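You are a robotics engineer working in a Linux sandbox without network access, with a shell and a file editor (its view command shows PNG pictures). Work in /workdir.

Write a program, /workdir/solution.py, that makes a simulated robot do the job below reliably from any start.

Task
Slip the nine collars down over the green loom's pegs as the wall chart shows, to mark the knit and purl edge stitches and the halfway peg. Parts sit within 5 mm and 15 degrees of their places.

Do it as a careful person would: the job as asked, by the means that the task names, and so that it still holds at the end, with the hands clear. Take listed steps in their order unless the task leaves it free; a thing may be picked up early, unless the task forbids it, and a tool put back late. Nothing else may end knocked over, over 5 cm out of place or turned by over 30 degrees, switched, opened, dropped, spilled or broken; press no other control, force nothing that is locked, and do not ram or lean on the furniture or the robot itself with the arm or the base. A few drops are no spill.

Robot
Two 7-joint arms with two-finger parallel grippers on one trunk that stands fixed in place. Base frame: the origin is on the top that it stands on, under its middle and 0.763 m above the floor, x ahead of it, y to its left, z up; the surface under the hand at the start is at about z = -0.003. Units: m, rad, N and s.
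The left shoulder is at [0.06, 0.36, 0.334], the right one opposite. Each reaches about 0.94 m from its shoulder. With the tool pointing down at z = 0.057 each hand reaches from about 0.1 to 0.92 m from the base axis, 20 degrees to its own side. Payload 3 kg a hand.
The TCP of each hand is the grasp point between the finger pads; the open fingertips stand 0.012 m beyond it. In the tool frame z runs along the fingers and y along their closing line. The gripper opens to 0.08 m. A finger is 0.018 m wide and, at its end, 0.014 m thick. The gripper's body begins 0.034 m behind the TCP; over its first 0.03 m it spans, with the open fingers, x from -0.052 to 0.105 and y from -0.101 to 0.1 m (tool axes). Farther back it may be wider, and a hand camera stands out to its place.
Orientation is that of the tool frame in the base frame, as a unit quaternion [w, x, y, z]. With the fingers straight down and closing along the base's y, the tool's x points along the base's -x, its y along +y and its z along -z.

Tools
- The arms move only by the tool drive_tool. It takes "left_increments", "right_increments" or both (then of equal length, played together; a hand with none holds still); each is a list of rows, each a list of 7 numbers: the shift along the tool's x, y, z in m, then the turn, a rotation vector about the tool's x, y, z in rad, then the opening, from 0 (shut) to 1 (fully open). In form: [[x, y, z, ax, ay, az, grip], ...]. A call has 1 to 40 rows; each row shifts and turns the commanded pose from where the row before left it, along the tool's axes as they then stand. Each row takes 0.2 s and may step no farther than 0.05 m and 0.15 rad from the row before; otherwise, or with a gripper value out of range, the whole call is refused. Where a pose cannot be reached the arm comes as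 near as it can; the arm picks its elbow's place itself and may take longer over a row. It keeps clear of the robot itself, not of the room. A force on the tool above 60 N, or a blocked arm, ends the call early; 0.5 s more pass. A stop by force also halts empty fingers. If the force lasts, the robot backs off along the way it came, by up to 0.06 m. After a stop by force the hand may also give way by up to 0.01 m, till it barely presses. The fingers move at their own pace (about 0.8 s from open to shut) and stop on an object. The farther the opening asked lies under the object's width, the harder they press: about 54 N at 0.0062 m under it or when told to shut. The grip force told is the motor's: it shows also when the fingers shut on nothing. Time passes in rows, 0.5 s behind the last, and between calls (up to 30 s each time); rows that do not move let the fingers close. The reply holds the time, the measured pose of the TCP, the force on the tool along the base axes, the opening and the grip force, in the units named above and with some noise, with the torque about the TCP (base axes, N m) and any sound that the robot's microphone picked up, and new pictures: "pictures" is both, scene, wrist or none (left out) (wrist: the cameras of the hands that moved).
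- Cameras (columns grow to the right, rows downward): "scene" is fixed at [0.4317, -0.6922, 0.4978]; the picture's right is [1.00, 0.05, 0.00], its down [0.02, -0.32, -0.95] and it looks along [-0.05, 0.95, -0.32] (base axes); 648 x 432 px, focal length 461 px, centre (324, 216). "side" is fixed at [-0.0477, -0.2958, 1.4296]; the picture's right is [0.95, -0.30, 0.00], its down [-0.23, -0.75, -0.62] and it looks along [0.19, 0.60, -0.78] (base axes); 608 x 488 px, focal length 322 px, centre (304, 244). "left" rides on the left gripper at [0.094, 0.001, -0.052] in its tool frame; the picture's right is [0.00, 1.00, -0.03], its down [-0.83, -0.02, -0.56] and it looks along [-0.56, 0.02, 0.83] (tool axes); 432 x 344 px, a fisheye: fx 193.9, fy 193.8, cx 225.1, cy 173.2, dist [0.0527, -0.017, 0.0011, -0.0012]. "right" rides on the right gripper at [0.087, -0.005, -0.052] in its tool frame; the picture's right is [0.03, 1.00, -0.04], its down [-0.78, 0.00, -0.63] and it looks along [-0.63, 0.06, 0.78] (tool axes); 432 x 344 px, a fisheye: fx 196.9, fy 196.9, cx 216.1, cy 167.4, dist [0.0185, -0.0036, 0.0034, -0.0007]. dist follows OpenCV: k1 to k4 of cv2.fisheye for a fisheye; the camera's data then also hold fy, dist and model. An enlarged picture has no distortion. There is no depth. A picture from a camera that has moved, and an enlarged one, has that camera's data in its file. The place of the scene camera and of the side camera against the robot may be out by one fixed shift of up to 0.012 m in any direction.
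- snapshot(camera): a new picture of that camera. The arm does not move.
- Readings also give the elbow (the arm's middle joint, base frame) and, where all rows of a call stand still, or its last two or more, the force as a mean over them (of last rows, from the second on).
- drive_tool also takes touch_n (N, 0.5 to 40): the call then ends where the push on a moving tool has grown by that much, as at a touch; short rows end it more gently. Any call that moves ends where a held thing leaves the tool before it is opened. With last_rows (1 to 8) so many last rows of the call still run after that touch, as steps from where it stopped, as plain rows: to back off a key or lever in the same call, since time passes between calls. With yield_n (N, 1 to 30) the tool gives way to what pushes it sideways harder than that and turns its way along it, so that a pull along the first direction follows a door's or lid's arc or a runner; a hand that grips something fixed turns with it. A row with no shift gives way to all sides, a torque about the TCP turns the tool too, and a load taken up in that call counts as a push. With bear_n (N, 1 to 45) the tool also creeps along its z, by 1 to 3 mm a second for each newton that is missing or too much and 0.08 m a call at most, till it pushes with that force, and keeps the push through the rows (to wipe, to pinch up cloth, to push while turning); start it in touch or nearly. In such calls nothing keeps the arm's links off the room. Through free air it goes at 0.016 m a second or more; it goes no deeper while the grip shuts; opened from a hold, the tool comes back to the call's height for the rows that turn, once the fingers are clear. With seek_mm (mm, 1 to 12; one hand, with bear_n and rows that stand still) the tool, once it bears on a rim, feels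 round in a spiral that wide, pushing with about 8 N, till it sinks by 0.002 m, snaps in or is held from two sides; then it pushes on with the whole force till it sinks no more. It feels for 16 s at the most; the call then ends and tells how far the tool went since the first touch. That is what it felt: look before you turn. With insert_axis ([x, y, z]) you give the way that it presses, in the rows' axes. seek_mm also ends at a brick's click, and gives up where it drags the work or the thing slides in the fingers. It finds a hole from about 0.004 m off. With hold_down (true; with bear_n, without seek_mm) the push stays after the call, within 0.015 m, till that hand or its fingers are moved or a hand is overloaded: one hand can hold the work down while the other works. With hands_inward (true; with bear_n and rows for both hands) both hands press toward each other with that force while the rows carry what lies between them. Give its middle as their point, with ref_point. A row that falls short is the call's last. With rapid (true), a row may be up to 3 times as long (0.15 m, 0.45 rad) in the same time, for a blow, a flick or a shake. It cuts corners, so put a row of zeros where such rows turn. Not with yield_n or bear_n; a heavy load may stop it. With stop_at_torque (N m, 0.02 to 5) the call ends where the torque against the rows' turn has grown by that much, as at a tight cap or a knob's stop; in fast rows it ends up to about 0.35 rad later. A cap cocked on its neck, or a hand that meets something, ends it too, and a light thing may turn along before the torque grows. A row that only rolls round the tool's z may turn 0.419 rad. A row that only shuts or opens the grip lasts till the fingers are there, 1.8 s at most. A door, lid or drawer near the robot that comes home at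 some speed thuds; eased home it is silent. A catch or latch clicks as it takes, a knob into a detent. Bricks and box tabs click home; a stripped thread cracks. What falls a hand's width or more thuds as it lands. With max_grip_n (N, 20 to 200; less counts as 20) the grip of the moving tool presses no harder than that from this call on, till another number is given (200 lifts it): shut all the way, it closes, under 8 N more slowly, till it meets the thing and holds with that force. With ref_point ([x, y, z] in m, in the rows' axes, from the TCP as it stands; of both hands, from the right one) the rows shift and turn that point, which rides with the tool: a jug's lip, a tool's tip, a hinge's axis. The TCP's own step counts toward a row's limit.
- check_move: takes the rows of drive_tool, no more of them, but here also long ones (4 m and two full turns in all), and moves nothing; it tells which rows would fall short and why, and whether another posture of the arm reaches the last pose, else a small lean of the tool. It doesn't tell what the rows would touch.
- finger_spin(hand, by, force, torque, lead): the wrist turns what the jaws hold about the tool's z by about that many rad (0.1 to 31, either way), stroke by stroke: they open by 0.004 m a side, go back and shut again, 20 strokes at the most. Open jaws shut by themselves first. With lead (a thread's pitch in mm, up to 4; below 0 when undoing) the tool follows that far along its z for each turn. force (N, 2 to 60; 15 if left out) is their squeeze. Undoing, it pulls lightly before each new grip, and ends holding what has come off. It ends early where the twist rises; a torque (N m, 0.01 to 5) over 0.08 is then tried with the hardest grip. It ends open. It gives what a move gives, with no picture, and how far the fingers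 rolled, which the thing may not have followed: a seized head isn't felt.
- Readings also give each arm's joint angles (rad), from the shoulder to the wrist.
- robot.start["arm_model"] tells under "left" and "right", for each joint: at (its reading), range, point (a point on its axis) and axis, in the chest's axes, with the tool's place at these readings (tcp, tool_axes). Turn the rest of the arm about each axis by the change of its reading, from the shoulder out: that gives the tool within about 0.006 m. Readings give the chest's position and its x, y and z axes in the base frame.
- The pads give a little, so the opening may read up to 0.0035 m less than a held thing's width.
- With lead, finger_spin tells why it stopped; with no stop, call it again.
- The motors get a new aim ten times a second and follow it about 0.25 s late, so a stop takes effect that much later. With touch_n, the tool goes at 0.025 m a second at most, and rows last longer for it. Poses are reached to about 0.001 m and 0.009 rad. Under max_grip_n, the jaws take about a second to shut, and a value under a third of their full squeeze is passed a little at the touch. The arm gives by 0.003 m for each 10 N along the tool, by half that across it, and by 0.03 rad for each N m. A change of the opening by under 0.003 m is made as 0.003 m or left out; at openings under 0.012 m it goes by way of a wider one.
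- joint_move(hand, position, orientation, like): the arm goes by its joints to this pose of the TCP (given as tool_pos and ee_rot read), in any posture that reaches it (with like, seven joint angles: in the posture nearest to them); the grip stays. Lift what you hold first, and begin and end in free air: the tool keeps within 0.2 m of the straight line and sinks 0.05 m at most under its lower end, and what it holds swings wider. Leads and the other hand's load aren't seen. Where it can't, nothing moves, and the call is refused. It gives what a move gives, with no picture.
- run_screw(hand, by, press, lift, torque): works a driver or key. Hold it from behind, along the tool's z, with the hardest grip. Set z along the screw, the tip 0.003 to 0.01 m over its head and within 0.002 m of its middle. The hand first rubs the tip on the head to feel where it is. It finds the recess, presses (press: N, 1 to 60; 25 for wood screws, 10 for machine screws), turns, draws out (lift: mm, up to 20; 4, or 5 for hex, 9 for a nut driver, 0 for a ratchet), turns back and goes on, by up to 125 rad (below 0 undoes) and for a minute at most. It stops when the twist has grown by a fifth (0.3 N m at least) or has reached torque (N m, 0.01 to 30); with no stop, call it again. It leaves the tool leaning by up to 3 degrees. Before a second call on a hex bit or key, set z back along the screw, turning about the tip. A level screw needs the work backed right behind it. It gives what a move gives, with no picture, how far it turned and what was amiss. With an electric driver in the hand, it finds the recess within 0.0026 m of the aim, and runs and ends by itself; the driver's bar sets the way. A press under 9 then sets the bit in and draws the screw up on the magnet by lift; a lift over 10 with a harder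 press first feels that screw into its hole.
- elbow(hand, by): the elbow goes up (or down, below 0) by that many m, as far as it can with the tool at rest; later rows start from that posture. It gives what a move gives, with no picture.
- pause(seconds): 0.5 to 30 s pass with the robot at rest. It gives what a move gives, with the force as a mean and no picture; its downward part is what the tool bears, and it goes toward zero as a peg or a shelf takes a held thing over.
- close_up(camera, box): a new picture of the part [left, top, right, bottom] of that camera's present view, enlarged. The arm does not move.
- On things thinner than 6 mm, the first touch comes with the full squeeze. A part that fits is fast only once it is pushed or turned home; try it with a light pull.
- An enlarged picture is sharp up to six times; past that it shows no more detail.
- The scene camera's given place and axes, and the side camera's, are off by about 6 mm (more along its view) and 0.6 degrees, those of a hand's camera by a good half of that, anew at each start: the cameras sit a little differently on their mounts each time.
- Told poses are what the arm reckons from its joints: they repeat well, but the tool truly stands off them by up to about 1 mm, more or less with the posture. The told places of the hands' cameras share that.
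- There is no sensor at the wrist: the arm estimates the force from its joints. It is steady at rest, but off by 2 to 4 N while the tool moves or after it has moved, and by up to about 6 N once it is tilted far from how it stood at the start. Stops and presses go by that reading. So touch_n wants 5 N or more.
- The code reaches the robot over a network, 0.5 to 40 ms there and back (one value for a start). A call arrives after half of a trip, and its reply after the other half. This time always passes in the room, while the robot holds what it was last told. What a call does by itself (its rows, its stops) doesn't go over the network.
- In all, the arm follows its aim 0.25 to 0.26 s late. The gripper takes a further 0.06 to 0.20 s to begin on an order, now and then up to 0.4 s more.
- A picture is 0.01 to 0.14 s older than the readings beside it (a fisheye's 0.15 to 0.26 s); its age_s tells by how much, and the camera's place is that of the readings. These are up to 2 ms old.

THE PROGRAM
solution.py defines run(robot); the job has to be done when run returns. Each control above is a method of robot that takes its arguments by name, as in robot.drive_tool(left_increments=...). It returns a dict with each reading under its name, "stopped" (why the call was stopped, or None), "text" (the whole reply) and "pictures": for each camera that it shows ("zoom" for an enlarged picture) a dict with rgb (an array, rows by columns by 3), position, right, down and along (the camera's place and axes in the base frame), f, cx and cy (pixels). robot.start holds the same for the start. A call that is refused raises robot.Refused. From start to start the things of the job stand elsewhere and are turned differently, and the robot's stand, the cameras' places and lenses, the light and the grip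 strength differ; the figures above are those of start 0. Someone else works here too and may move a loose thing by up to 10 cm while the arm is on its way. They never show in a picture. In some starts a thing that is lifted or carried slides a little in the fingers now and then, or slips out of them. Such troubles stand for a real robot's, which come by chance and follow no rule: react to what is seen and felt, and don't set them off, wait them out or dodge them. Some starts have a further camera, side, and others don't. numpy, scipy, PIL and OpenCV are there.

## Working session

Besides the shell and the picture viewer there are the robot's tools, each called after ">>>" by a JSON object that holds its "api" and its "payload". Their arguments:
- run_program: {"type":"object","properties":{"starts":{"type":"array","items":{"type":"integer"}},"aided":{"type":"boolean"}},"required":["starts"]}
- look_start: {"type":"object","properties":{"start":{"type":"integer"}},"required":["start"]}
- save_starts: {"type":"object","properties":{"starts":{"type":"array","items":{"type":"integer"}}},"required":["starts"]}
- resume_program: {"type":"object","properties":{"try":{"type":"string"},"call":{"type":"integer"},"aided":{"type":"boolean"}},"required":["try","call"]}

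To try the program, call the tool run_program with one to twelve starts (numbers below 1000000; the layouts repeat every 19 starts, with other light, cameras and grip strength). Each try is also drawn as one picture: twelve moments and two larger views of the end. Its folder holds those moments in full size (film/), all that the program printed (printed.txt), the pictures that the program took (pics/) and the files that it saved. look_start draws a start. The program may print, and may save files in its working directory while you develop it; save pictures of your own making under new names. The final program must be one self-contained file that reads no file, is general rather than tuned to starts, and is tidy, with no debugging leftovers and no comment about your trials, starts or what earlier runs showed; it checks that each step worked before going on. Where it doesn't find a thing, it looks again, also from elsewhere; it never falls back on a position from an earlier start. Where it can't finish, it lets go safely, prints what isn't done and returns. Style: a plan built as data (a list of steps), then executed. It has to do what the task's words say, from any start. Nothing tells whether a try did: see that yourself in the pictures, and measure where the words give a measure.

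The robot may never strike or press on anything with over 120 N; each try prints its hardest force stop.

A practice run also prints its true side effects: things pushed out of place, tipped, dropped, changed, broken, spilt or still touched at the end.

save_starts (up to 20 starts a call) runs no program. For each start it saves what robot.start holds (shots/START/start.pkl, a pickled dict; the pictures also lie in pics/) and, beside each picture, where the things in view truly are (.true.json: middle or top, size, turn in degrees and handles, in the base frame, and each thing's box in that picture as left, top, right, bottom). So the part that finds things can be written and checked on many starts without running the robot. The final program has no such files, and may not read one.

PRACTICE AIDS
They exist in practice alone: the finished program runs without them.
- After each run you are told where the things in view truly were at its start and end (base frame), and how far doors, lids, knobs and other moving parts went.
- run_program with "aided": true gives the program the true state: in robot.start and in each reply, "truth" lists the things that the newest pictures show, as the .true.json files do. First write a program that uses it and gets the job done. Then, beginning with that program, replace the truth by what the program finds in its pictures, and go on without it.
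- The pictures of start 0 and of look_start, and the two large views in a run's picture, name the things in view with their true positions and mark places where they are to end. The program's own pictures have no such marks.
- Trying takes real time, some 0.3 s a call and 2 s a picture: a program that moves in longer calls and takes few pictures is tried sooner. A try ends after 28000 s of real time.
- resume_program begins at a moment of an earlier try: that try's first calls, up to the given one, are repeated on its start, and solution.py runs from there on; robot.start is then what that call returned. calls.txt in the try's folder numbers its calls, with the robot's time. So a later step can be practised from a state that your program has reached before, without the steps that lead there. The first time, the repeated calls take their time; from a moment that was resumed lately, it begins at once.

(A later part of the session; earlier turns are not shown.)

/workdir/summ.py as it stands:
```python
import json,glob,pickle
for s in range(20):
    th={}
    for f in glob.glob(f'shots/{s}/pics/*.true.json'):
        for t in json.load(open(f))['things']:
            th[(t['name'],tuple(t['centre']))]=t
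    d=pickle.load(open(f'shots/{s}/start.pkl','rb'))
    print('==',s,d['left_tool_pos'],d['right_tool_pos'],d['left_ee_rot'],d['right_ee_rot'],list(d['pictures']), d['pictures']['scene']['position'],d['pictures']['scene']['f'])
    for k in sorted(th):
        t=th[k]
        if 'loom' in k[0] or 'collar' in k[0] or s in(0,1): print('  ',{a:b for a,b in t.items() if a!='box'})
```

View /workdir/v/sc0.png

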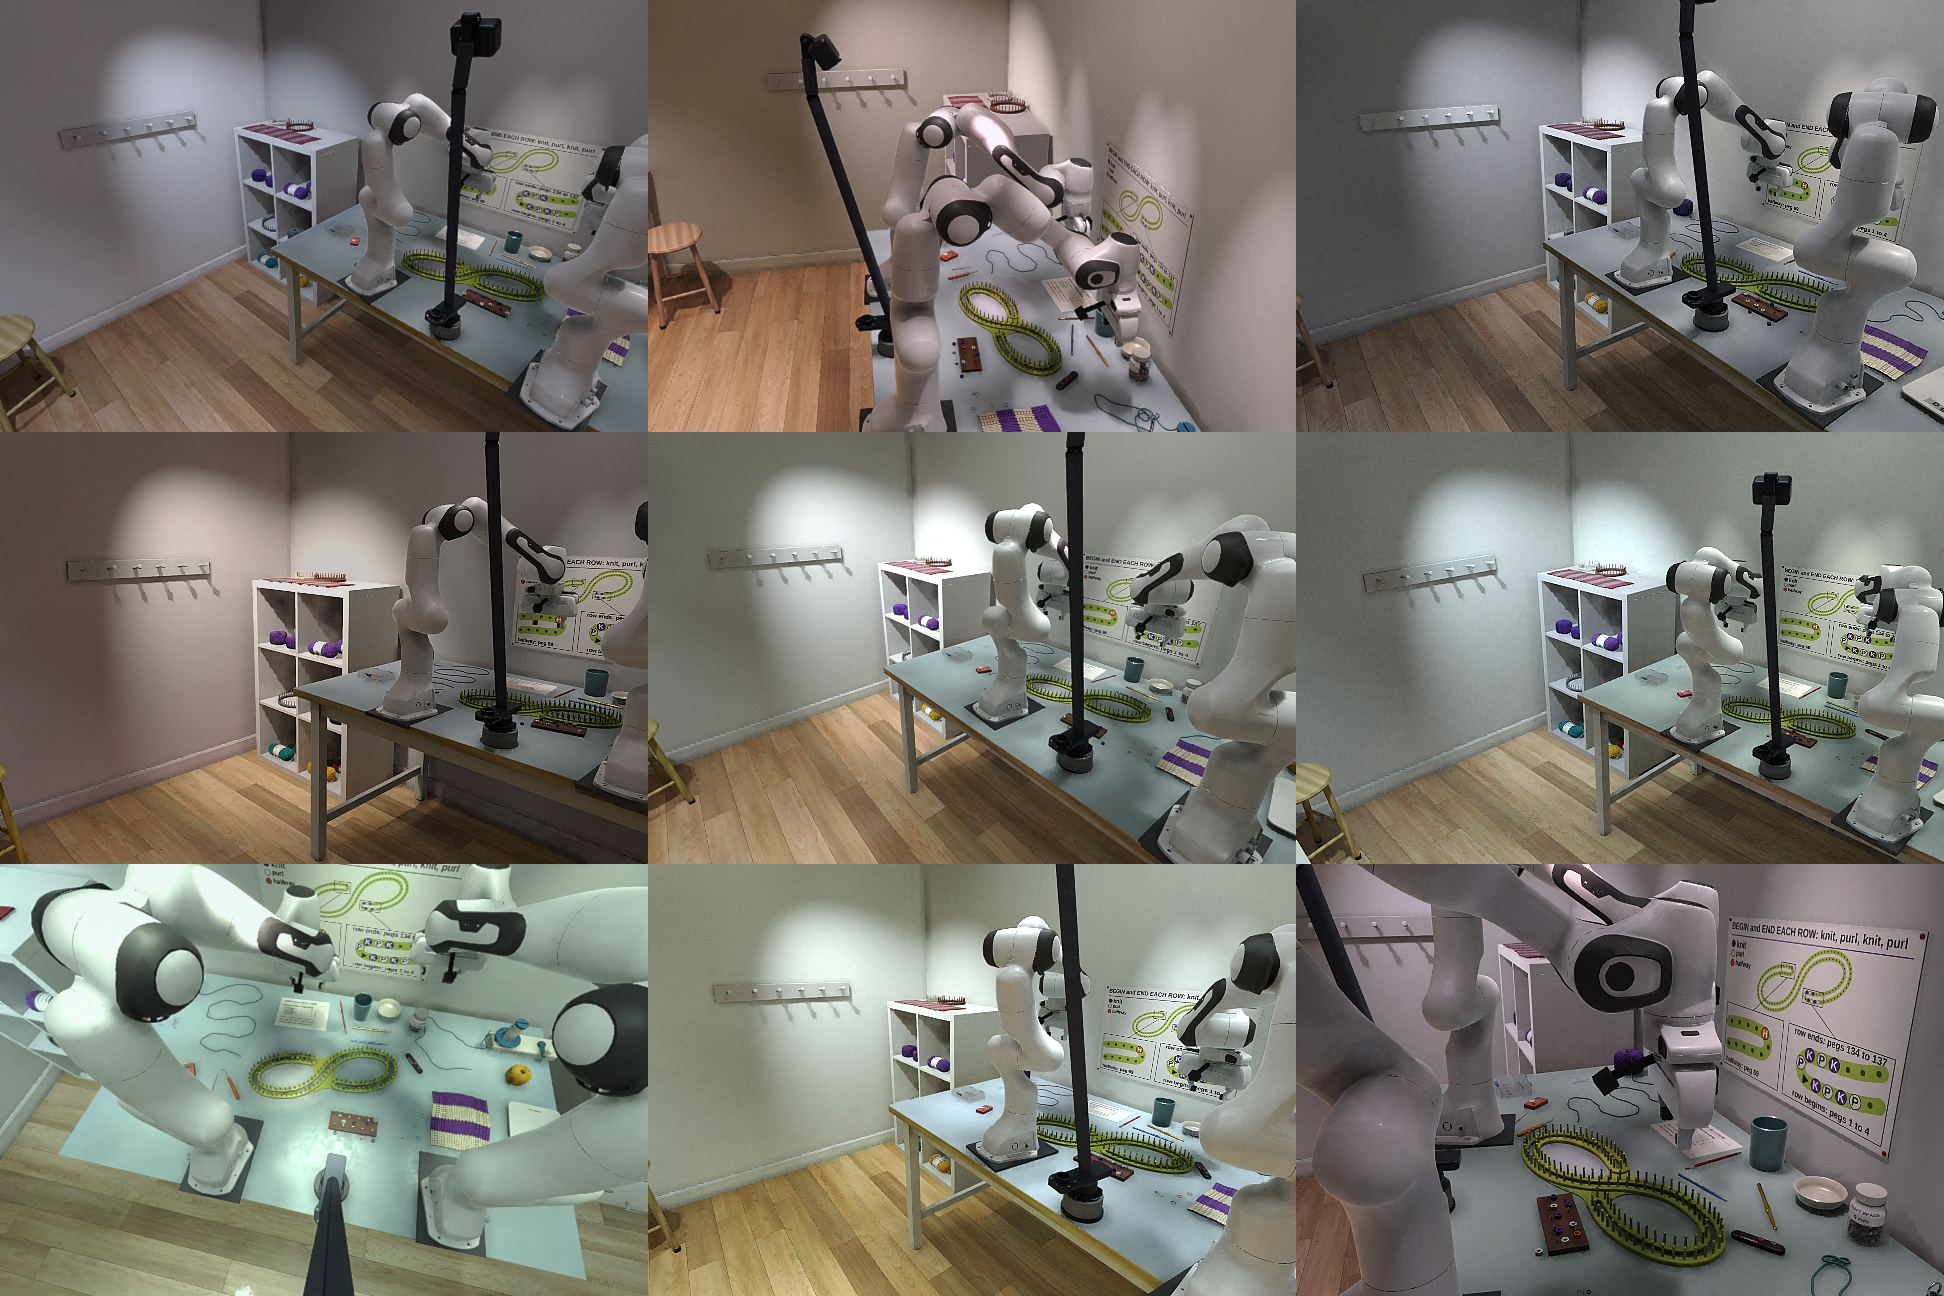

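```bash
cd /workdir; python3 summ.py | sed "s/'//g" | grep -E "knitting loom|collar stand|collar.*tilt: [1-9]|^==" | cut -c1-170 | sed 's/name: //; s/\[0.0*, .*//' | tail -32; pip list 2>/dev/null; python3 -c "
import pickle,numpy as np
np.set_printoptions(precision=3,suppress=True)
for s in range(20):
    d=pickle.load(open(f'shots/{s}/start.pkl','rb'))
    for h in ('left','right'):
        p=d['pictures'][h]; print(s,h,p['position']-d[h+'_tool_pos'],p['along'],p['f'],p['rgb'].shape,end=' | ')
    print()
"
```

```text
== 5 [0.5442, 0.1285, 0.2823] [0.6254, -0.2835, 0.2963] 
   {serpentine knitting loom, centre: [0.35, 0.056, 0.016], size: [0.518, 0.27, 0.033], yaw: -89.0, tilt: 0, foot_top_z: 
== 6 [0.4429, 0.5058, 0.2668] [0.4797, 0.0712, 0.2707] [0.001, 0.0, 1.0, 0.001] 
   {collar stand, centre: [0.173, 0.098, 0.008], size: [0.153, 0.061, 0.021], yaw: -81.0, tilt: 0, foot_top_z: [-0.003, 0.018]}
   {serpentine knitting loom, centre: [0.328, 0.224, 0.013], size: [0.505, 0.263, 0.032], yaw: -86.0, tilt: 0, foot_top_z: [-0.003, 0.029]}
== 7 [0.3594, 0.4701, 0.3236] [0.66, -0.0131, 0.3324] [-0.001, 0.0, 1.0, 0.0] 
   {serpentine knitting loom, centre: [0.352, 0.186, 0.013], size: [0.52, 0.271, 0.033], yaw: -87.0, tilt: 0, foot_top_z: [-0.003, 0.03]}
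== 8 [0.5688, 0.1928, 0.231] [0.6141, -0.2031, 0.3045] 
   {serpentine knitting loom, centre: [0.38, 0.098, 0.007], size: [0.533, 0.277, 0.034], yaw: -91.0, tilt: 0, foot_top_z: [-0.01, 0.024]}
== 9 [0.3857, 0.5669, 0.3276] [0.5259, 0.0111, 0.2324] 
   {purl peg collar, centre: [0.161, 0.162, -0.003], size: [0.013, 0.013, 0.009], yaw: -78.0, tilt: 90, foot_top_z: [-0.012, 0.005]}
   {serpentine knitting loom, centre: [0.335, 0.245, 0.009], size: [0.579, 0.302, 0.037], yaw: -81.0, tilt: 0, foot_top_z: [-0.009, 0.028]}
== 10 [0.5547, 0.1228, 0.3139] [0.4107, -0.3125, 0.2867] 
   {serpentine knitting loom, centre: [0.364, 0.027, 0.014], size: [0.583, 0.304, 0.037], yaw: -79.0, tilt: 0, foot_top_z: [-0.005, 0.032]}
== 11 [0.5189, 0.4265, 0.2497] [0.4987, -0.1285, 0.339] 
   {serpentine knitting loom, centre: [0.348, 0.147, 0.013], size: [0.556, 0.289, 0.035], yaw: -88.0, tilt: 0, foot_top_z: [-0.004, 0.031]}
== 12 [0.5727, 0.2344, 0.3213] [0.5934, -0.2699, 0.3307] 
   {serpentine knitting loom, centre: [0.351, 0.044, 0.016], size: [0.539, 0.281, 0.034], yaw: -93.0, tilt: 0, foot_top_z: [-0.001, 0.033]}
== 13 [0.5443, 0.1327, 0.2355] [0.6307, -0.2911, 0.2323] 
   {serpentine knitting loom, centre: [0.394, 0.033, 0.012], size: [0.546, 0.284, 0.035], yaw: -97.0, tilt: 0, foot_top_z: [-0.006, 0.029]}
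== 14 [0.4567, 0.4809, 0.345] [0.6268, 0.0411, 0.2686] [-0.001, 0.0, 1.0, 0.0] 
   {serpentine knitting loom, centre: [0.434, 0.25, 0.015], size: [0.504, 0.262, 0.032], yaw: -103.0, tilt: 0, foot_top_z: [-0.001, 0.031]}
== 15 [0.504, 0.2436, 0.2967] [0.5814, -0.2397, 0.3304] 
   {serpentine knitting loom, centre: [0.41, 0.062, 0.016], size: [0.549, 0.286, 0.035], yaw: -100.0, tilt: 0, foot_top_z: [-0.002, 0.033]}
== 16 [0.5402, 0.1457, 0.3169] [0.5169, -0.3107, 0.2928] [0.001, 0.0, 1.0, 0.0] 
   {serpentine knitting loom, centre: [0.416, 0.029, 0.012], size: [0.507, 0.264, 0.032], yaw: -96.0, tilt: 0, foot_top_z: [-0.004, 0.028]}
== 17 [0.5855, 0.3231, 0.2625] [0.6045, -0.2356, 0.2411] 
   {serpentine knitting loom, centre: [0.345, 0.077, 0.01], size: [0.577, 0.301, 0.037], yaw: -82.0, tilt: 0, foot_top_z: [-0.008, 0.028]}
== 18 [0.5137, 0.2035, 0.2958] [0.5834, -0.2374, 0.314] 
   {serpentine knitting loom, centre: [0.351, 0.087, 0.015], size: [0.515, 0.268, 0.033], yaw: -82.0, tilt: 0, foot_top_z: [-0.001, 0.032]}
== 19 [0.4998, 0.4482, 0.2545] [0.6331, 0.0427, 0.3186] [-0.001, 0.0, 1.0, 0.0] 
   {serpentine knitting loom, centre: [0.339, 0.183, 0.013], size: [0.516, 0.269, 0.033], yaw: -81.0, tilt: 0, foot_top_z: [-0.003, 0.029]}
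0 left [-0.095  0.002  0.052] [ 0.563  0.02  -0.826] 193.9 (344, 432, 3) | 0 right [-0.088 -0.004  0.051] [ 0.627  0.055 -0.777] 196.9 (344, 432, 3) | 
1 left [-0.089  0.001  0.051] [ 0.609 -0.033 -0.792] 183.7 (344, 432, 3) | 1 right [-0.097  0.006  0.051] [ 0.598 -0.034 -0.801] 196.2 (344, 432, 3) | 
2 left [-0.094 -0.005  0.053] [ 0.508 -0.047 -0.86 ] 194.0 (344, 432, 3) | 2 right [-0.092  0.001  0.051] [ 0.562  0.019 -0.827] 180.0 (344, 432, 3) | 
3 left [-0.088  0.001  0.048] [ 0.584  0.018 -0.812] 193.4 (344, 432, 3) | 3 right [-0.086  0.003  0.05 ] [ 0.549 -0.019 -0.836] 189.9 (344, 432, 3) | 
4 left [-0.091 -0.002  0.048] [ 0.539 -0.015 -0.842] 188.2 (344, 432, 3) | 4 right [-0.098  0.004  0.052] [ 0.513 -0.025 -0.858] 189.4 (344, 432, 3) | 
5 left [-0.094  0.004  0.052] [ 0.569 -0.008 -0.822] 189.8 (344, 432, 3) | 5 right [-0.096 -0.001  0.053] [ 0.525 -0.057 -0.849] 190.8 (344, 432, 3) | 
6 left [-0.092 -0.005  0.049] [ 0.577 -0.057 -0.815] 184.6 (344, 432, 3) | 6 right [-0.09  -0.004  0.048] [ 0.574  0.014 -0.819] 201.6 (344, 432, 3) | 
7 left [-0.088 -0.     0.052] [ 0.528 -0.045 -0.848] 186.4 (344, 432, 3) | 7 right [-0.086 -0.003  0.047] [ 0.623 -0.016 -0.782] 207.8 (344, 432, 3) | 
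8 left [-0.087  0.001  0.05 ] [ 0.524  0.021 -0.852] 204.6 (344, 432, 3) | 8 right [-0.087 -0.003  0.047] [ 0.58  -0.066 -0.812] 197.9 (344, 432, 3) | 
9 left [-0.092  0.001  0.052] [ 0.532  0.033 -0.846] 186.3 (344, 432, 3) | 9 right [-0.09   0.001  0.052] [ 0.508 -0.051 -0.86 ] 180.6 (344, 432, 3) | 
10 left [-0.088  0.004  0.051] [ 0.527  0.019 -0.849] 186.8 (344, 432, 3) | 10 right [-0.09   0.003  0.048] [ 0.588  0.064 -0.806] 205.1 (344, 432, 3) | 
11 left [-0.092 -0.004  0.05 ] [ 0.617 -0.058 -0.785] 192.4 (344, 432, 3) | 11 right [-0.088  0.005  0.048] [ 0.538  0.027 -0.843] 196.7 (344, 432, 3) | 
12 left [-0.087 -0.002  0.047] [ 0.628 -0.027 -0.778] 196.5 (344, 432, 3) | 12 right [-0.09  -0.001  0.048] [ 0.558 -0.042 -0.829] 209.0 (344, 432, 3) | 
13 left [-0.087 -0.002  0.048] [ 0.606  0.044 -0.794] 184.5 (344, 432, 3) | 13 right [-0.091 -0.005  0.048] [ 0.521 -0.019 -0.853] 205.4 (344, 432, 3) | 
14 left [-0.086 -0.005  0.049] [ 0.618  0.041 -0.785] 196.3 (344, 432, 3) | 14 right [-0.097 -0.002  0.053] [ 0.532  0.07  -0.844] 188.7 (344, 432, 3) | 
15 left [-0.09   0.     0.048] [ 0.563  0.032 -0.826] 195.3 (344, 432, 3) | 15 right [-0.09  -0.003  0.048] [ 0.619 -0.043 -0.784] 185.1 (344, 432, 3) | 
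16 left [-0.089  0.002  0.049] [ 0.594  0.047 -0.803] 196.2 (344, 432, 3) | 16 right [-0.093 -0.     0.049] [ 0.616  0.039 -0.787] 198.0 (344, 432, 3) | 
17 left [-0.087  0.004  0.053] [ 0.595  0.009 -0.804] 179.7 (344, 432, 3) | 17 right [-0.086  0.005  0.048] [ 0.611  0.068 -0.789] 189.1 (344, 432, 3) | 
18 left [-0.087  0.004  0.049] [ 0.526 -0.045 -0.849] 183.3 (344, 432, 3) | 18 right [-0.089  0.002  0.046] [ 0.533  0.061 -0.844] 208.2 (344, 432, 3) | 
19 left [-0.089 -0.005  0.049] [ 0.503  0.041 -0.863] 194.5 (344, 432, 3) | 19 right [-0.089  0.006  0.05 ] [ 0.557 -0.051 -0.829] 198.3 (344, 432, 3) | 
```

```bash
cd /workdir; mkdir -p dev; cat > dev/base0.py <<'E'
import numpy as np, pickle, cv2
from scipy.spatial.transform import Rotation as Rot
DOWN=np.diag([-1.,1,-1])
def Rz(a): return Rot.from_rotvec([0,0,a]).as_matrix()
def Ry(a): return Rot.from_rotvec([0,a,0]).as_matrix()
def Rx(a): return Rot.from_rotvec([a,0,0]).as_matrix()
def q2R(q): return Rot.from_quat([q[1],q[2],q[3],q[0]]).as_matrix()
class B:
    def __init__(s,robot):
        s.r=robot; s.last=robot.start; s.g={'left':1.,'right':1.}; s.n=0
    def pose(s,h): return np.array(s.last[h+'_tool_pos']),q2R(s.last[h+'_ee_rot'])
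    def move(s,h,p,R,g=None,step=0.04,**kw):
        p0,R0=s.pose(h); p=np.array(p,float)
        if g is not None: s.g[h]=g
        rv=Rot.from_matrix(R0.T@R).as_rotvec()
        n=int(max(1,np.ceil(np.linalg.norm(p-p0)/step),np.ceil(np.linalg.norm(rv)/0.13)))
        rows=[];Rc=R0
        for i in range(n):
            rows.append([*map(float,Rc.T@(p-p0)/n),*map(float,rv/n),s.g[h]]); Rc=Rc@Rot.from_rotvec(rv/n).as_matrix()
        s.last=s.r.drive_tool(**{h+'_increments':rows},**kw)
        print('move',h,p,'->',s.last[h+'_tool_pos'],s.last['stopped'],s.last[h+'_joint angles'],s.last[h+'_ft_force'],s.last[h+'_finger_gap'])
        return s.last
    def keep(s,name,r):
        pickle.dump(r,open(f'{s.n:03d}_{name}.pkl','wb')); s.n+=1; return r
    def snap(s,c): return s.keep('snap_'+c,s.r.snapshot(camera=c))
    def zoom(s,c,box): return s.keep('zoom_'+c,s.r.close_up(camera=c,box=box))
E
cat dev/base0.py - > solution.py <<'E'
def run(robot):
    import os; print(os.getcwd())
    b=B(robot)
    b.move('right',[0.45,-0.35,0.3],DOWN)
    b.move('left',[0.55,0.2,0.3],Ry(-0.8)@DOWN)
    r=b.snap('left'); print(r['text'])
    r=b.zoom('left',[66,22,366,262]); print(r['text'],{k:(v if k!='rgb' else v.shape) for k,v in r['pictures']['zoom'].items()})
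    b.move('left',[0.38,0.18,0.22],Ry(0.5)@DOWN)
    b.snap('left')
    b.zoom('left',[20,60,420,290])
    b.zoom('left',[40,100,220,250])
    b.zoom('left',[220,100,400,250])
    b.move('left',[0.24,0.04,0.08],DOWN)
    b.snap('left')
    b.zoom('left',[116,40,316,200])
    b.zoom('left',[180,90,252,148])
    b.zoom('left',[80,170,360,330])
    print(b.last['text'])
E
```

```text
(no output)
```

>>> {"api": "run_program", "payload": {"starts": [0], "aided": true}}

```text
start 0: the program ran to its end; ended at 9 s after 14 calls; force stops 0; side effects: none; picture: runs/003_start0/film.png
truly, at the start (base frame, m): serpentine knitting loom middle [0.339, 0.183, 0.013], turned -81.0 degrees; knit peg collar middle [0.226, 0.078, 0.012], turned 89.0 degrees; purl peg collar middle [0.147, 0.13, 0.0], turned -6.0 degrees; knit peg collar middle [0.222, 0.029, 0.012], turned -7.0 degrees; purl peg collar middle [0.184, 0.086, 0.012], turned 100.0 degrees; knit peg collar middle [0.194, 0.048, 0.012], turned 84.0 degrees; purl peg collar middle [0.229, 0.002, 0.012], turned -58.0 degrees; knit peg collar middle [0.186, -0.049, 0.0], turned -114.0 degrees; purl peg collar middle [0.173, -0.02, 0.0], turned 167.0 degrees; halfway peg collar middle [0.203, -0.013, 0.012], turned 157.0 degrees; bead jar lid middle [0.702, -0.048, 0.086], turned -54.0 degrees; crochet hook middle [0.563, 0.048, -0.001], turned -92.0 degrees; bead jar middle [0.702, -0.048, 0.043], turned -54.0 degrees; crochet hook middle [0.617, 0.095, 0.001], turned -86.0 degrees; notions dish middle [0.706, 0.051, 0.013], turned -81.0 degrees; hook pot middle [0.688, 0.175, 0.041], turned -93.0 degrees
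truly, at the end (base frame, m): serpentine knitting loom middle [0.339, 0.183, 0.013], turned -81.0 degrees; knit peg collar middle [0.226, 0.078, 0.012], turned 89.0 degrees; purl peg collar middle [0.147, 0.13, 0.0], turned -6.0 degrees; knit peg collar middle [0.222, 0.029, 0.012], turned -7.0 degrees; purl peg collar middle [0.184, 0.086, 0.012], turned 100.0 degrees; knit peg collar middle [0.194, 0.048, 0.012], turned 84.0 degrees; purl peg collar middle [0.229, 0.002, 0.012], turned -58.0 degrees; knit peg collar middle [0.186, -0.049, 0.0], turned -114.0 degrees; purl peg collar middle [0.173, -0.02, 0.0], turned 167.0 degrees; halfway peg collar middle [0.203, -0.013, 0.012], turned 157.0 degrees; collar stand middle [0.21, 0.029, 0.007], turned -79.0 degrees; coil stitch marker middle [0.301, 0.095, 0.008], turned -81.0 degrees; oval stitch marker middle [0.227, -0.127, -0.003], turned -84.0 degrees; coil stitch marker middle [0.237, -0.136, -0.002], turned -57.0 degrees; ring stitch marker middle [0.264, -0.163, -0.002], turned -8.0 degrees; ring stitch marker middle [0.213, -0.178, -0.002], turned -128.0 degrees
truly, parts that move: spot key slides from 0 (shut) to 1 (open) mm: -0 at the start, -0 to -0 on the way, -0 at the end; winder spindle turns from 0 (shut) to 360 (open) degrees: 0 at the start, 0 to 0 on the way, 0 at the end; lamp key slides from 0 (shut) to 1 (open) mm: -0 at the start, -0 to -0 on the way, -0 at the end
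/workdir/runs/003_start0
move right [ 0.45 -0.35  0.3 ] -> [0.4494, -0.3506, 0.3] None [0.244, -0.457, -0.215, 2.615, -0.112, 0.979, 0.113] [-1.2, 0.1, 0.0] 0.0799
move left [0.55 0.2  0.3 ] -> [0.5498, 0.1999, 0.3003] None [-0.717, -0.379, 1.084, 2.716, -0.014, -0.129, 0.487] [-2.2, 0.2, 1.5] 0.0799
taken
0.88 times; it has an f, cx and cy of its own {'position': array([0.4466, 0.2005, 0.2686]), 'right': array([-0.0224,  0.9996,  0.0193]), 'down': array([ 0.175 , -0.0151,  0.9844]), 'along': array([ 0.9843,  0.0253, -0.1746]), 'f': 171.2, 'cx': 238.1, 'cy': 275.3, 'age_s': 0.219, 'rgb': (432, 432, 3)}
move left [0.38 0.18 0.22] -> [0.3799, 0.181, 0.2197] None [-0.082, -0.12, 0.499, 2.466, 0.248, 1.257, 0.26] [0.3, -2.9, 2.4] 0.0799
move left [0.24 0.04 0.08] -> [0.2398, 0.0393, 0.0809] None [0.246, 0.124, 0.733, 2.808, -0.316, 0.255, 1.285] [-0.4, -0.6, 2.0] 0.0799
time_s: 9.4
left_tool_pos: [0.2398, 0.0393, 0.0809]
left_ee_rot: [-0.003, -0.002, 1.0, 0.0]
left_ft_force: [-0.4, -0.6, 2.0]
left_wrist_torque: [0.04, -0.14, 0.22]
left_finger_gap: 0.0799
left_gripper_force: 0.0
left_joint angles: [0.246, 0.124, 0.733, 2.808, -0.316, 0.255, 1.285]
left_elbow: [0.143, 0.2817, 0.64]
right_tool_pos: [0.4496, -0.3503, 0.3001]
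right_ee_rot: [0.0, 0.0, 1.0, 0.0]
right_ft_force: [-1.0, -0.6, 0.8]
right_wrist_torque: [0.08, -0.08, -0.04]
right_finger_gap: 0.0799
right_gripper_force: 0.1
right_joint angles: [0.244, -0.457, -0.213, 2.615, -0.113, 0.979, 0.117]
right_elbow: [-0.001, -0.3932, 0.653]
left joints allow a turn about the tool's z of: [5.585, -0.873]
chest position: [-0.0001, 0.0, 0.3338]
chest axes: [[1.0, 0.0, 0.0], [0.0, 1.0, 0.0], [0.0, 0.0, 1.0]]
```

```bash
cd /workdir; ls runs/003_start0 runs/003_start0/pics; cat > dev/mont.py <<'E'
import sys
from PIL import Image,ImageDraw
import os
def mont(files,out,cols=3,scale=1.0):
    ims=[Image.open(f).convert('RGB') for f in files]
    ims=[i.resize((int(i.width*scale),int(i.height*scale)),Image.LANCZOS) for i in ims]
    w=max(i.width for i in ims);h=max(i.height for i in ims)
    W=Image.new('RGB',(w*cols,h*((len(ims)+cols-1)//cols)))
    for k,i in enumerate(ims):
        ImageDraw.Draw(i).text((2,2),os.path.basename(files[k]),fill=(255,255,0))
        W.paste(i,(w*(k%cols),h*(k//cols)))
    W.save(out)
if __name__=='__main__': mont(sys.argv[4:],sys.argv[1],int(sys.argv[2]),float(sys.argv[3]))
E
python3 dev/mont.py v/a.png 3 1.4 $(ls runs/003_start0/pics/*.png | grep -v /000_); for f in runs/003_start0/pics/*zoom*.json; do cat $f; echo; done
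```

```text
runs/003_start0:
000_snap_left.pkl
001_zoom_left.pkl
002_snap_left.pkl
003_zoom_left.pkl
004_zoom_left.pkl
005_zoom_left.pkl
006_snap_left.pkl
007_zoom_left.pkl
008_zoom_left.pkl
009_zoom_left.pkl
calls.txt
film
film.png
pics
printed.txt
solution.py

runs/003_start0/pics:
000_left.json
000_left.png
000_right.json
000_right.png
000_scene.json
000_scene.png
000_side.json
000_side.png
003_left.json
003_left.png
004_zoom.json
004_zoom.png
007_left.json
007_left.png
008_zoom.json
008_zoom.png
009_zoom.json
009_zoom.png
010_zoom.json
010_zoom.png
012_left.json
012_left.png
013_zoom.json
013_zoom.png
014_zoom.json
014_zoom.png
015_zoom.json
015_zoom.png
{"position": [0.4466, 0.2005, 0.2686], "right": [-0.0224, 0.9996, 0.0193], "down": [0.175, -0.0151, 0.9844], "along": [0.9843, 0.0253, -0.1746], "f": 171.2, "cx": 238.1, "cy": 275.3, "age_s": 0.219}
{"position": [0.321, 0.1822, 0.3101], "right": [0.0227, 0.9994, 0.0254], "down": [0.9943, -0.0252, 0.1034], "along": [0.104, 0.0229, -0.9943], "f": 100.7, "cx": 215.8, "cy": 215.8, "age_s": 0.225}
{"position": [0.321, 0.1822, 0.3101], "right": [0.0227, 0.9994, 0.0254], "down": [0.9943, -0.0252, 0.1034], "along": [0.104, 0.0229, -0.9943], "f": 307.1, "cx": 440.0, "cy": 210.8, "age_s": 0.225}
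{"position": [0.321, 0.1822, 0.3101], "right": [0.0227, 0.9994, 0.0254], "down": [0.9943, -0.0252, 0.1034], "along": [0.1039, 0.0229, -0.9943], "f": 328.1, "cx": 9.0, "cy": 210.8, "age_s": 0.212}
{"position": [0.1452, 0.0407, 0.1329], "right": [0.0003, 0.9997, 0.0242], "down": [0.8293, -0.0138, 0.5586], "along": [0.5588, 0.0199, -0.8291], "f": 324.5, "cx": 239.8, "cy": 337.6, "age_s": 0.215}
{"position": [0.1452, 0.0407, 0.1329], "right": [0.0004, 0.9997, 0.024], "down": [0.8293, -0.0138, 0.5586], "along": [0.5588, 0.0196, -0.8291], "f": 1087.8, "cx": 271.3, "cy": 537.7, "age_s": 0.225}
{"position": [0.1453, 0.0407, 0.1329], "right": [0.0005, 0.9997, 0.0238], "down": [0.8294, -0.0138, 0.5586], "along": [0.5587, 0.0194, -0.8291], "f": 187.6, "cx": 228.4, "cy": 94.2, "age_s": 0.201}
```

View /workdir/v/a.png

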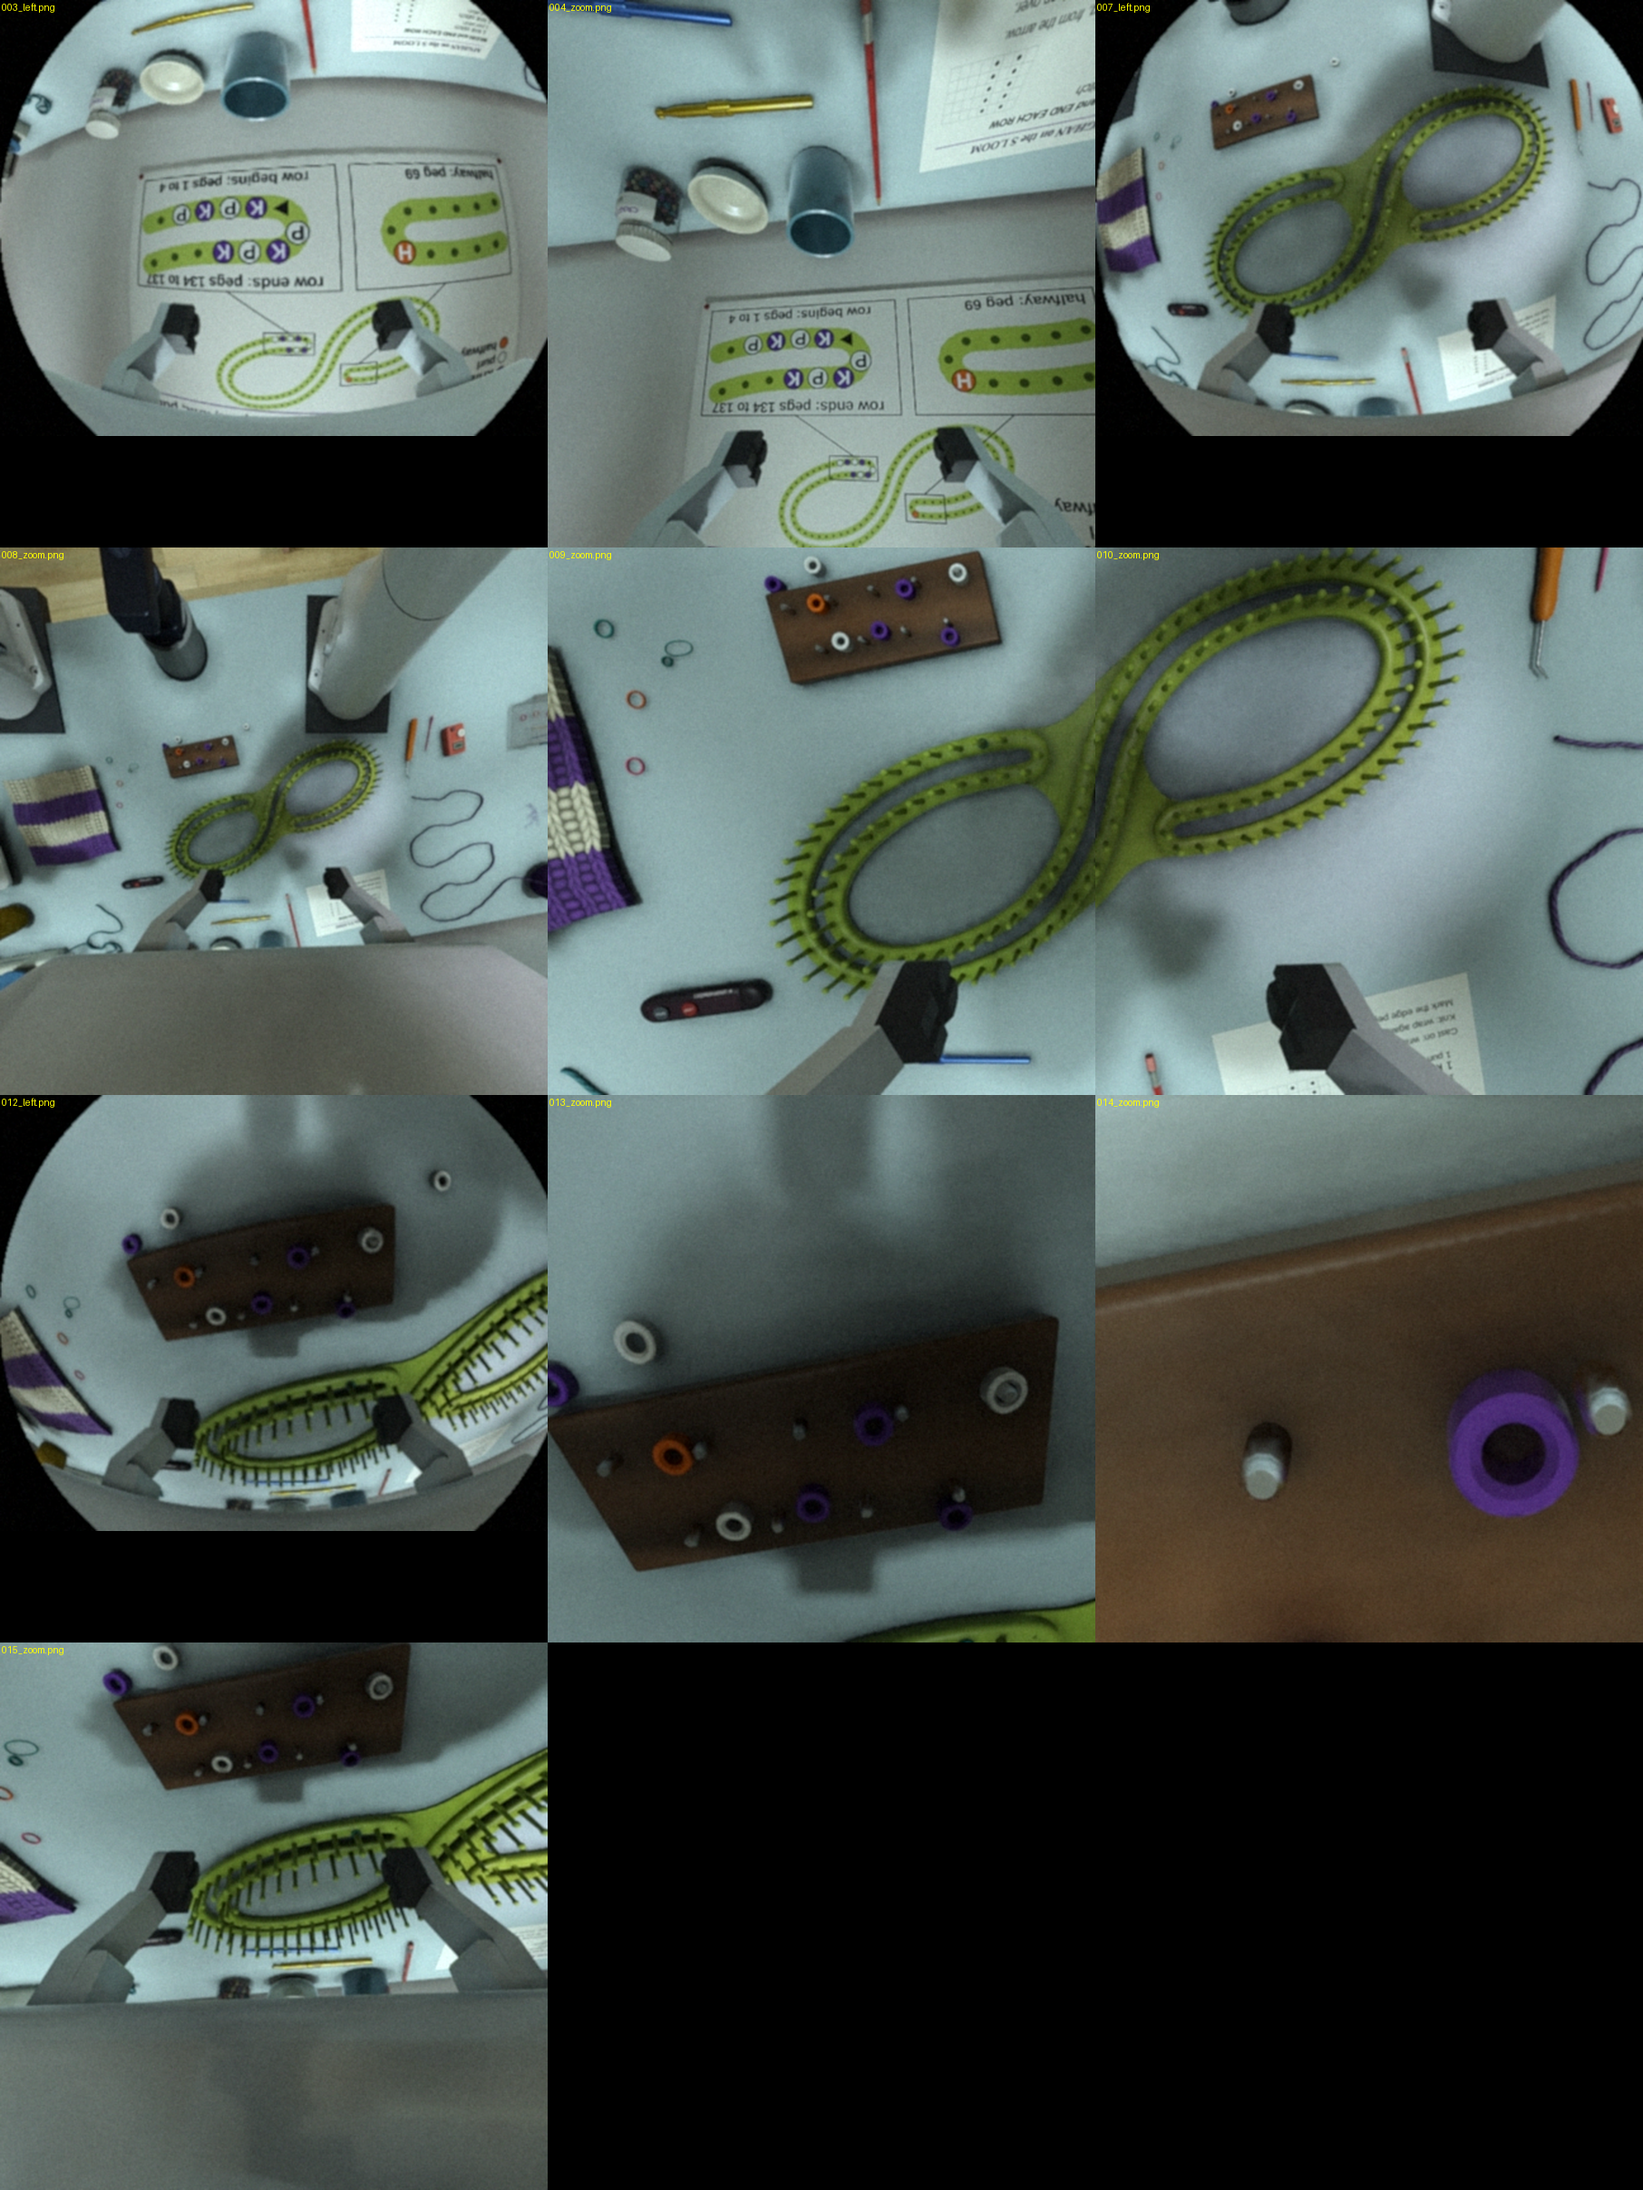

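View /workdir/runs/003_start0/film.png

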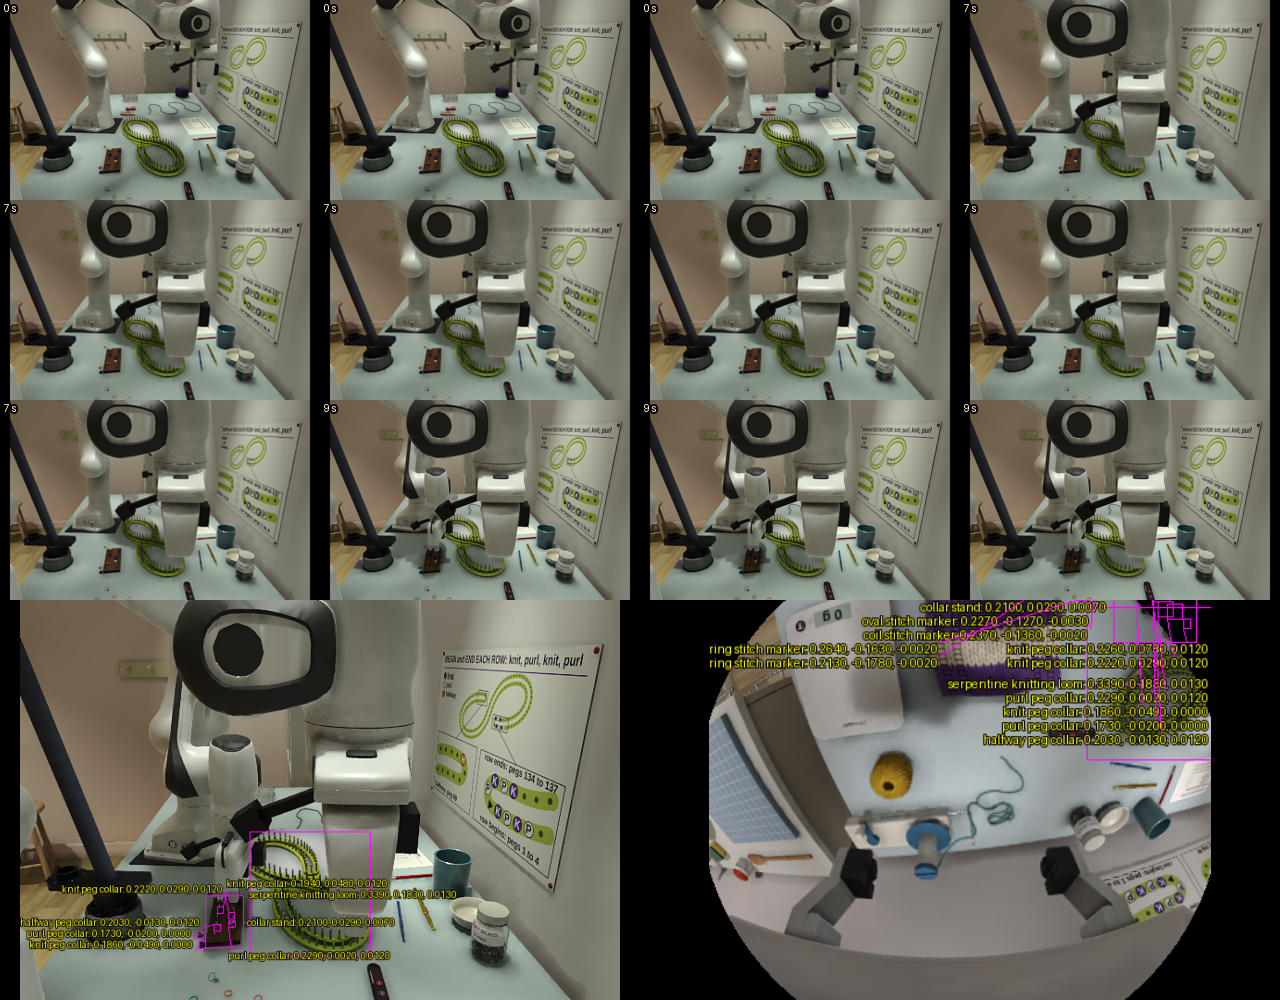

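```bash
cd /workdir; cat >> dev/base0.py <<'E'
    def px(s,h,P):
        c=s.cam(h); v=np.array([c['right'],c['down'],c['along']])@(np.array(P)-c['position'])
        r=np.hypot(v[0],v[1]); t=np.arctan2(r,v[2]); k=c['dist']; td=t*(1+k[0]*t**2+k[1]*t**4+k[2]*t**6+k[3]*t**8)
        return np.array([c['cx']+c['f']*td*v[0]/r,c['cy']+c['fy']*td*v[1]/r])
    def cam(s,h):
        c=dict(s.r.start['pictures'][h]); p0=np.array(s.r.start[h+'_tool_pos']); R0=q2R(s.r.start[h+'_ee_rot']); p,R=s.pose(h)
        for k in('right','down','along'): c[k]=R@R0.T@c[k]
        c['position']=p+R@R0.T@(c['position']-p0); return c
    def at(s,h,P,w=36):
        u=s.px(h,P); return s.zoom(h,[int(u[0]-w),int(u[1]-w),int(u[0]+w),int(u[1]+w)])
E
cat dev/base0.py - > solution.py <<'E'
def run(robot):
    b=B(robot)
    b.move('right',[0.45,-0.35,0.3],DOWN)
    b.move('left',[0.55,0.2,0.4],Ry(-1.2)@DOWN)
    b.at('left',[0.79,0.2,0.33],125)
    b.move('left',[0.39,0.11,0.07],DOWN)
    b.at('left',[0.31,0.10,0.015],70)
    b.move('left',[0.31,0.11,0.09],DOWN)
    b.at('left',[0.31,0.10,0.015],60)
    b.at('left',[0.301,0.10,0.015],28)
    b.move('left',[0.46,0.26,0.07],DOWN)
    b.at('left',[0.37,0.26,0.015],70)
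    b.move('left',[0.46,0.1,0.2],DOWN,g=0.15)
    b.move('right',[0.46,-0.12,0.17],Rx(0.9)@Rz(np.pi/2)@DOWN)
    b.at('left',[0.46,0.1,0.2],50)
    b.at('right',[0.46,0.1,0.21],25)
    b.move('left',[0.46,0.1,0.2],Rz(-np.pi/2)@DOWN,g=0.15)
    b.at('right',[0.46,0.1,0.21],25)
E
```

```text
(no output)
```

>>> {"api": "run_program", "payload": {"starts": [0], "aided": true}}

```text
start 0: the program crashed; ended at 11 s after 10 calls; force stops 0; side effects: none; picture: runs/004_start0/film.png
truly, at the start (base frame, m): serpentine knitting loom middle [0.339, 0.183, 0.013], turned -81.0 degrees; knit peg collar middle [0.226, 0.078, 0.012], turned 89.0 degrees; purl peg collar middle [0.147, 0.13, 0.0], turned -6.0 degrees; knit peg collar middle [0.222, 0.029, 0.012], turned -7.0 degrees; purl peg collar middle [0.184, 0.086, 0.012], turned 100.0 degrees; knit peg collar middle [0.194, 0.048, 0.012], turned 84.0 degrees; purl peg collar middle [0.229, 0.002, 0.012], turned -58.0 degrees; knit peg collar middle [0.186, -0.049, 0.0], turned -114.0 degrees; purl peg collar middle [0.173, -0.02, 0.0], turned 167.0 degrees; halfway peg collar middle [0.203, -0.013, 0.012], turned 157.0 degrees; bead jar lid middle [0.702, -0.048, 0.086], turned -54.0 degrees; crochet hook middle [0.563, 0.048, -0.001], turned -92.0 degrees; bead jar middle [0.702, -0.048, 0.043], turned -54.0 degrees; crochet hook middle [0.617, 0.095, 0.001], turned -86.0 degrees; notions dish middle [0.706, 0.051, 0.013], turned -81.0 degrees; hook pot middle [0.688, 0.175, 0.041], turned -93.0 degrees
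truly, at the end (base frame, m): serpentine knitting loom middle [0.339, 0.183, 0.013], turned -81.0 degrees; knit peg collar middle [0.226, 0.078, 0.012], turned 89.0 degrees; purl peg collar middle [0.147, 0.13, 0.0], turned -6.0 degrees; knit peg collar middle [0.222, 0.029, 0.012], turned -7.0 degrees; purl peg collar middle [0.184, 0.086, 0.012], turned 100.0 degrees; knit peg collar middle [0.194, 0.048, 0.012], turned 84.0 degrees; purl peg collar middle [0.229, 0.002, 0.012], turned -58.0 degrees; knit peg collar middle [0.186, -0.049, 0.0], turned -114.0 degrees; purl peg collar middle [0.173, -0.02, 0.0], turned 167.0 degrees; halfway peg collar middle [0.203, -0.013, 0.012], turned 157.0 degrees; pencil middle [0.636, 0.236, 0.001], turned 12.0 degrees; pattern sheet middle [0.583, 0.387, -0.003], its own corners [[0.488, 0.473, -0.003], [0.535, 0.268, -0.003], [0.679, 0.301, -0.003], [0.632, 0.505, -0.003]], 100% lying open; crochet hook middle [0.617, 0.095, 0.001], turned -86.0 degrees; coil stitch marker middle [0.301, 0.095, 0.008], turned -81.0 degrees; crochet hook middle [0.563, 0.048, -0.001], turned -92.0 degrees; hook pot middle [0.688, 0.175, 0.041], turned -93.0 degrees
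truly, parts that move: spot key slides from 0 (shut) to 1 (open) mm: -0 at the start, -0 to -0 on the way, -0 at the end; winder spindle turns from 0 (shut) to 360 (open) degrees: 0 at the start, 0 to 0 on the way, 0 at the end; lamp key slides from 0 (shut) to 1 (open) mm: -0 at the start, -0 to -0 on the way, -0 at the end
move right [ 0.45 -0.35  0.3 ] -> [0.4489, -0.3507, 0.2999] None [0.244, -0.459, -0.215, 2.616, -0.113, 0.979, 0.113] [-0.4, -0.4, -0.1] 0.0799
move left [0.55 0.2  0.4 ] -> [0.5499, 0.1997, 0.4006] None [-0.672, -0.524, 1.105, 2.747, 0.337, -0.44, 0.265] [-3.6, -0.4, 3.4] 0.0799
move left [0.39 0.11 0.07] -> [0.3907, 0.1115, 0.0689] None [-1.581, -0.33, 2.365, 2.627, 0.691, 0.356, 0.152] [-0.7, -1.4, 2.2] 0.0799
move left [0.31 0.11 0.09] -> [0.31, 0.1103, 0.0899] None [-1.108, -0.068, 1.958, 2.864, 0.241, 0.253, 0.62] [0.7, -1.0, 0.7] 0.0799
move left [0.46 0.26 0.07] -> [0.4605, 0.259, 0.0688] None [-1.948, -0.342, 2.335, 2.62, 0.745, 0.377, -0.297] [-1.4, -0.3, 1.2] 0.0799
Traceback (most recent call last):
  File "solution.py", line 48, in run
    b.at('left',[0.37,0.26,0.015],70)
    ~~~~^^^^^^^^^^^^^^^^^^^^^^^^^^^^^
  File "solution.py", line 36, in at
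    u=s.px(h,P); return s.zoom(h,[int(u[0]-w),int(u[1]-w),int(u[0]+w),int(u[1]+w)])
                        ~~~~~~^^^^^^^^^^^^^^^^^^^^^^^^^^^^^^^^^^^^^^^^^^^^^^^^^^^^^
  File "solution.py", line 26, in zoom
    def zoom(s,c,box): return s.keep('zoom_'+c,s.r.close_up(camera=c,box=box))
                                               ~~~~~~~~~~~~^^^^^^^^^^^^^^^^^^
Refused: -5 is not a number from 0 to 344
```

```bash
cd /workdir; python3 dev/mont.py v/a.png 3 1.4 $(ls runs/004_start0/pics/*.png | grep -v /000_)
```

```text
(no output)
```

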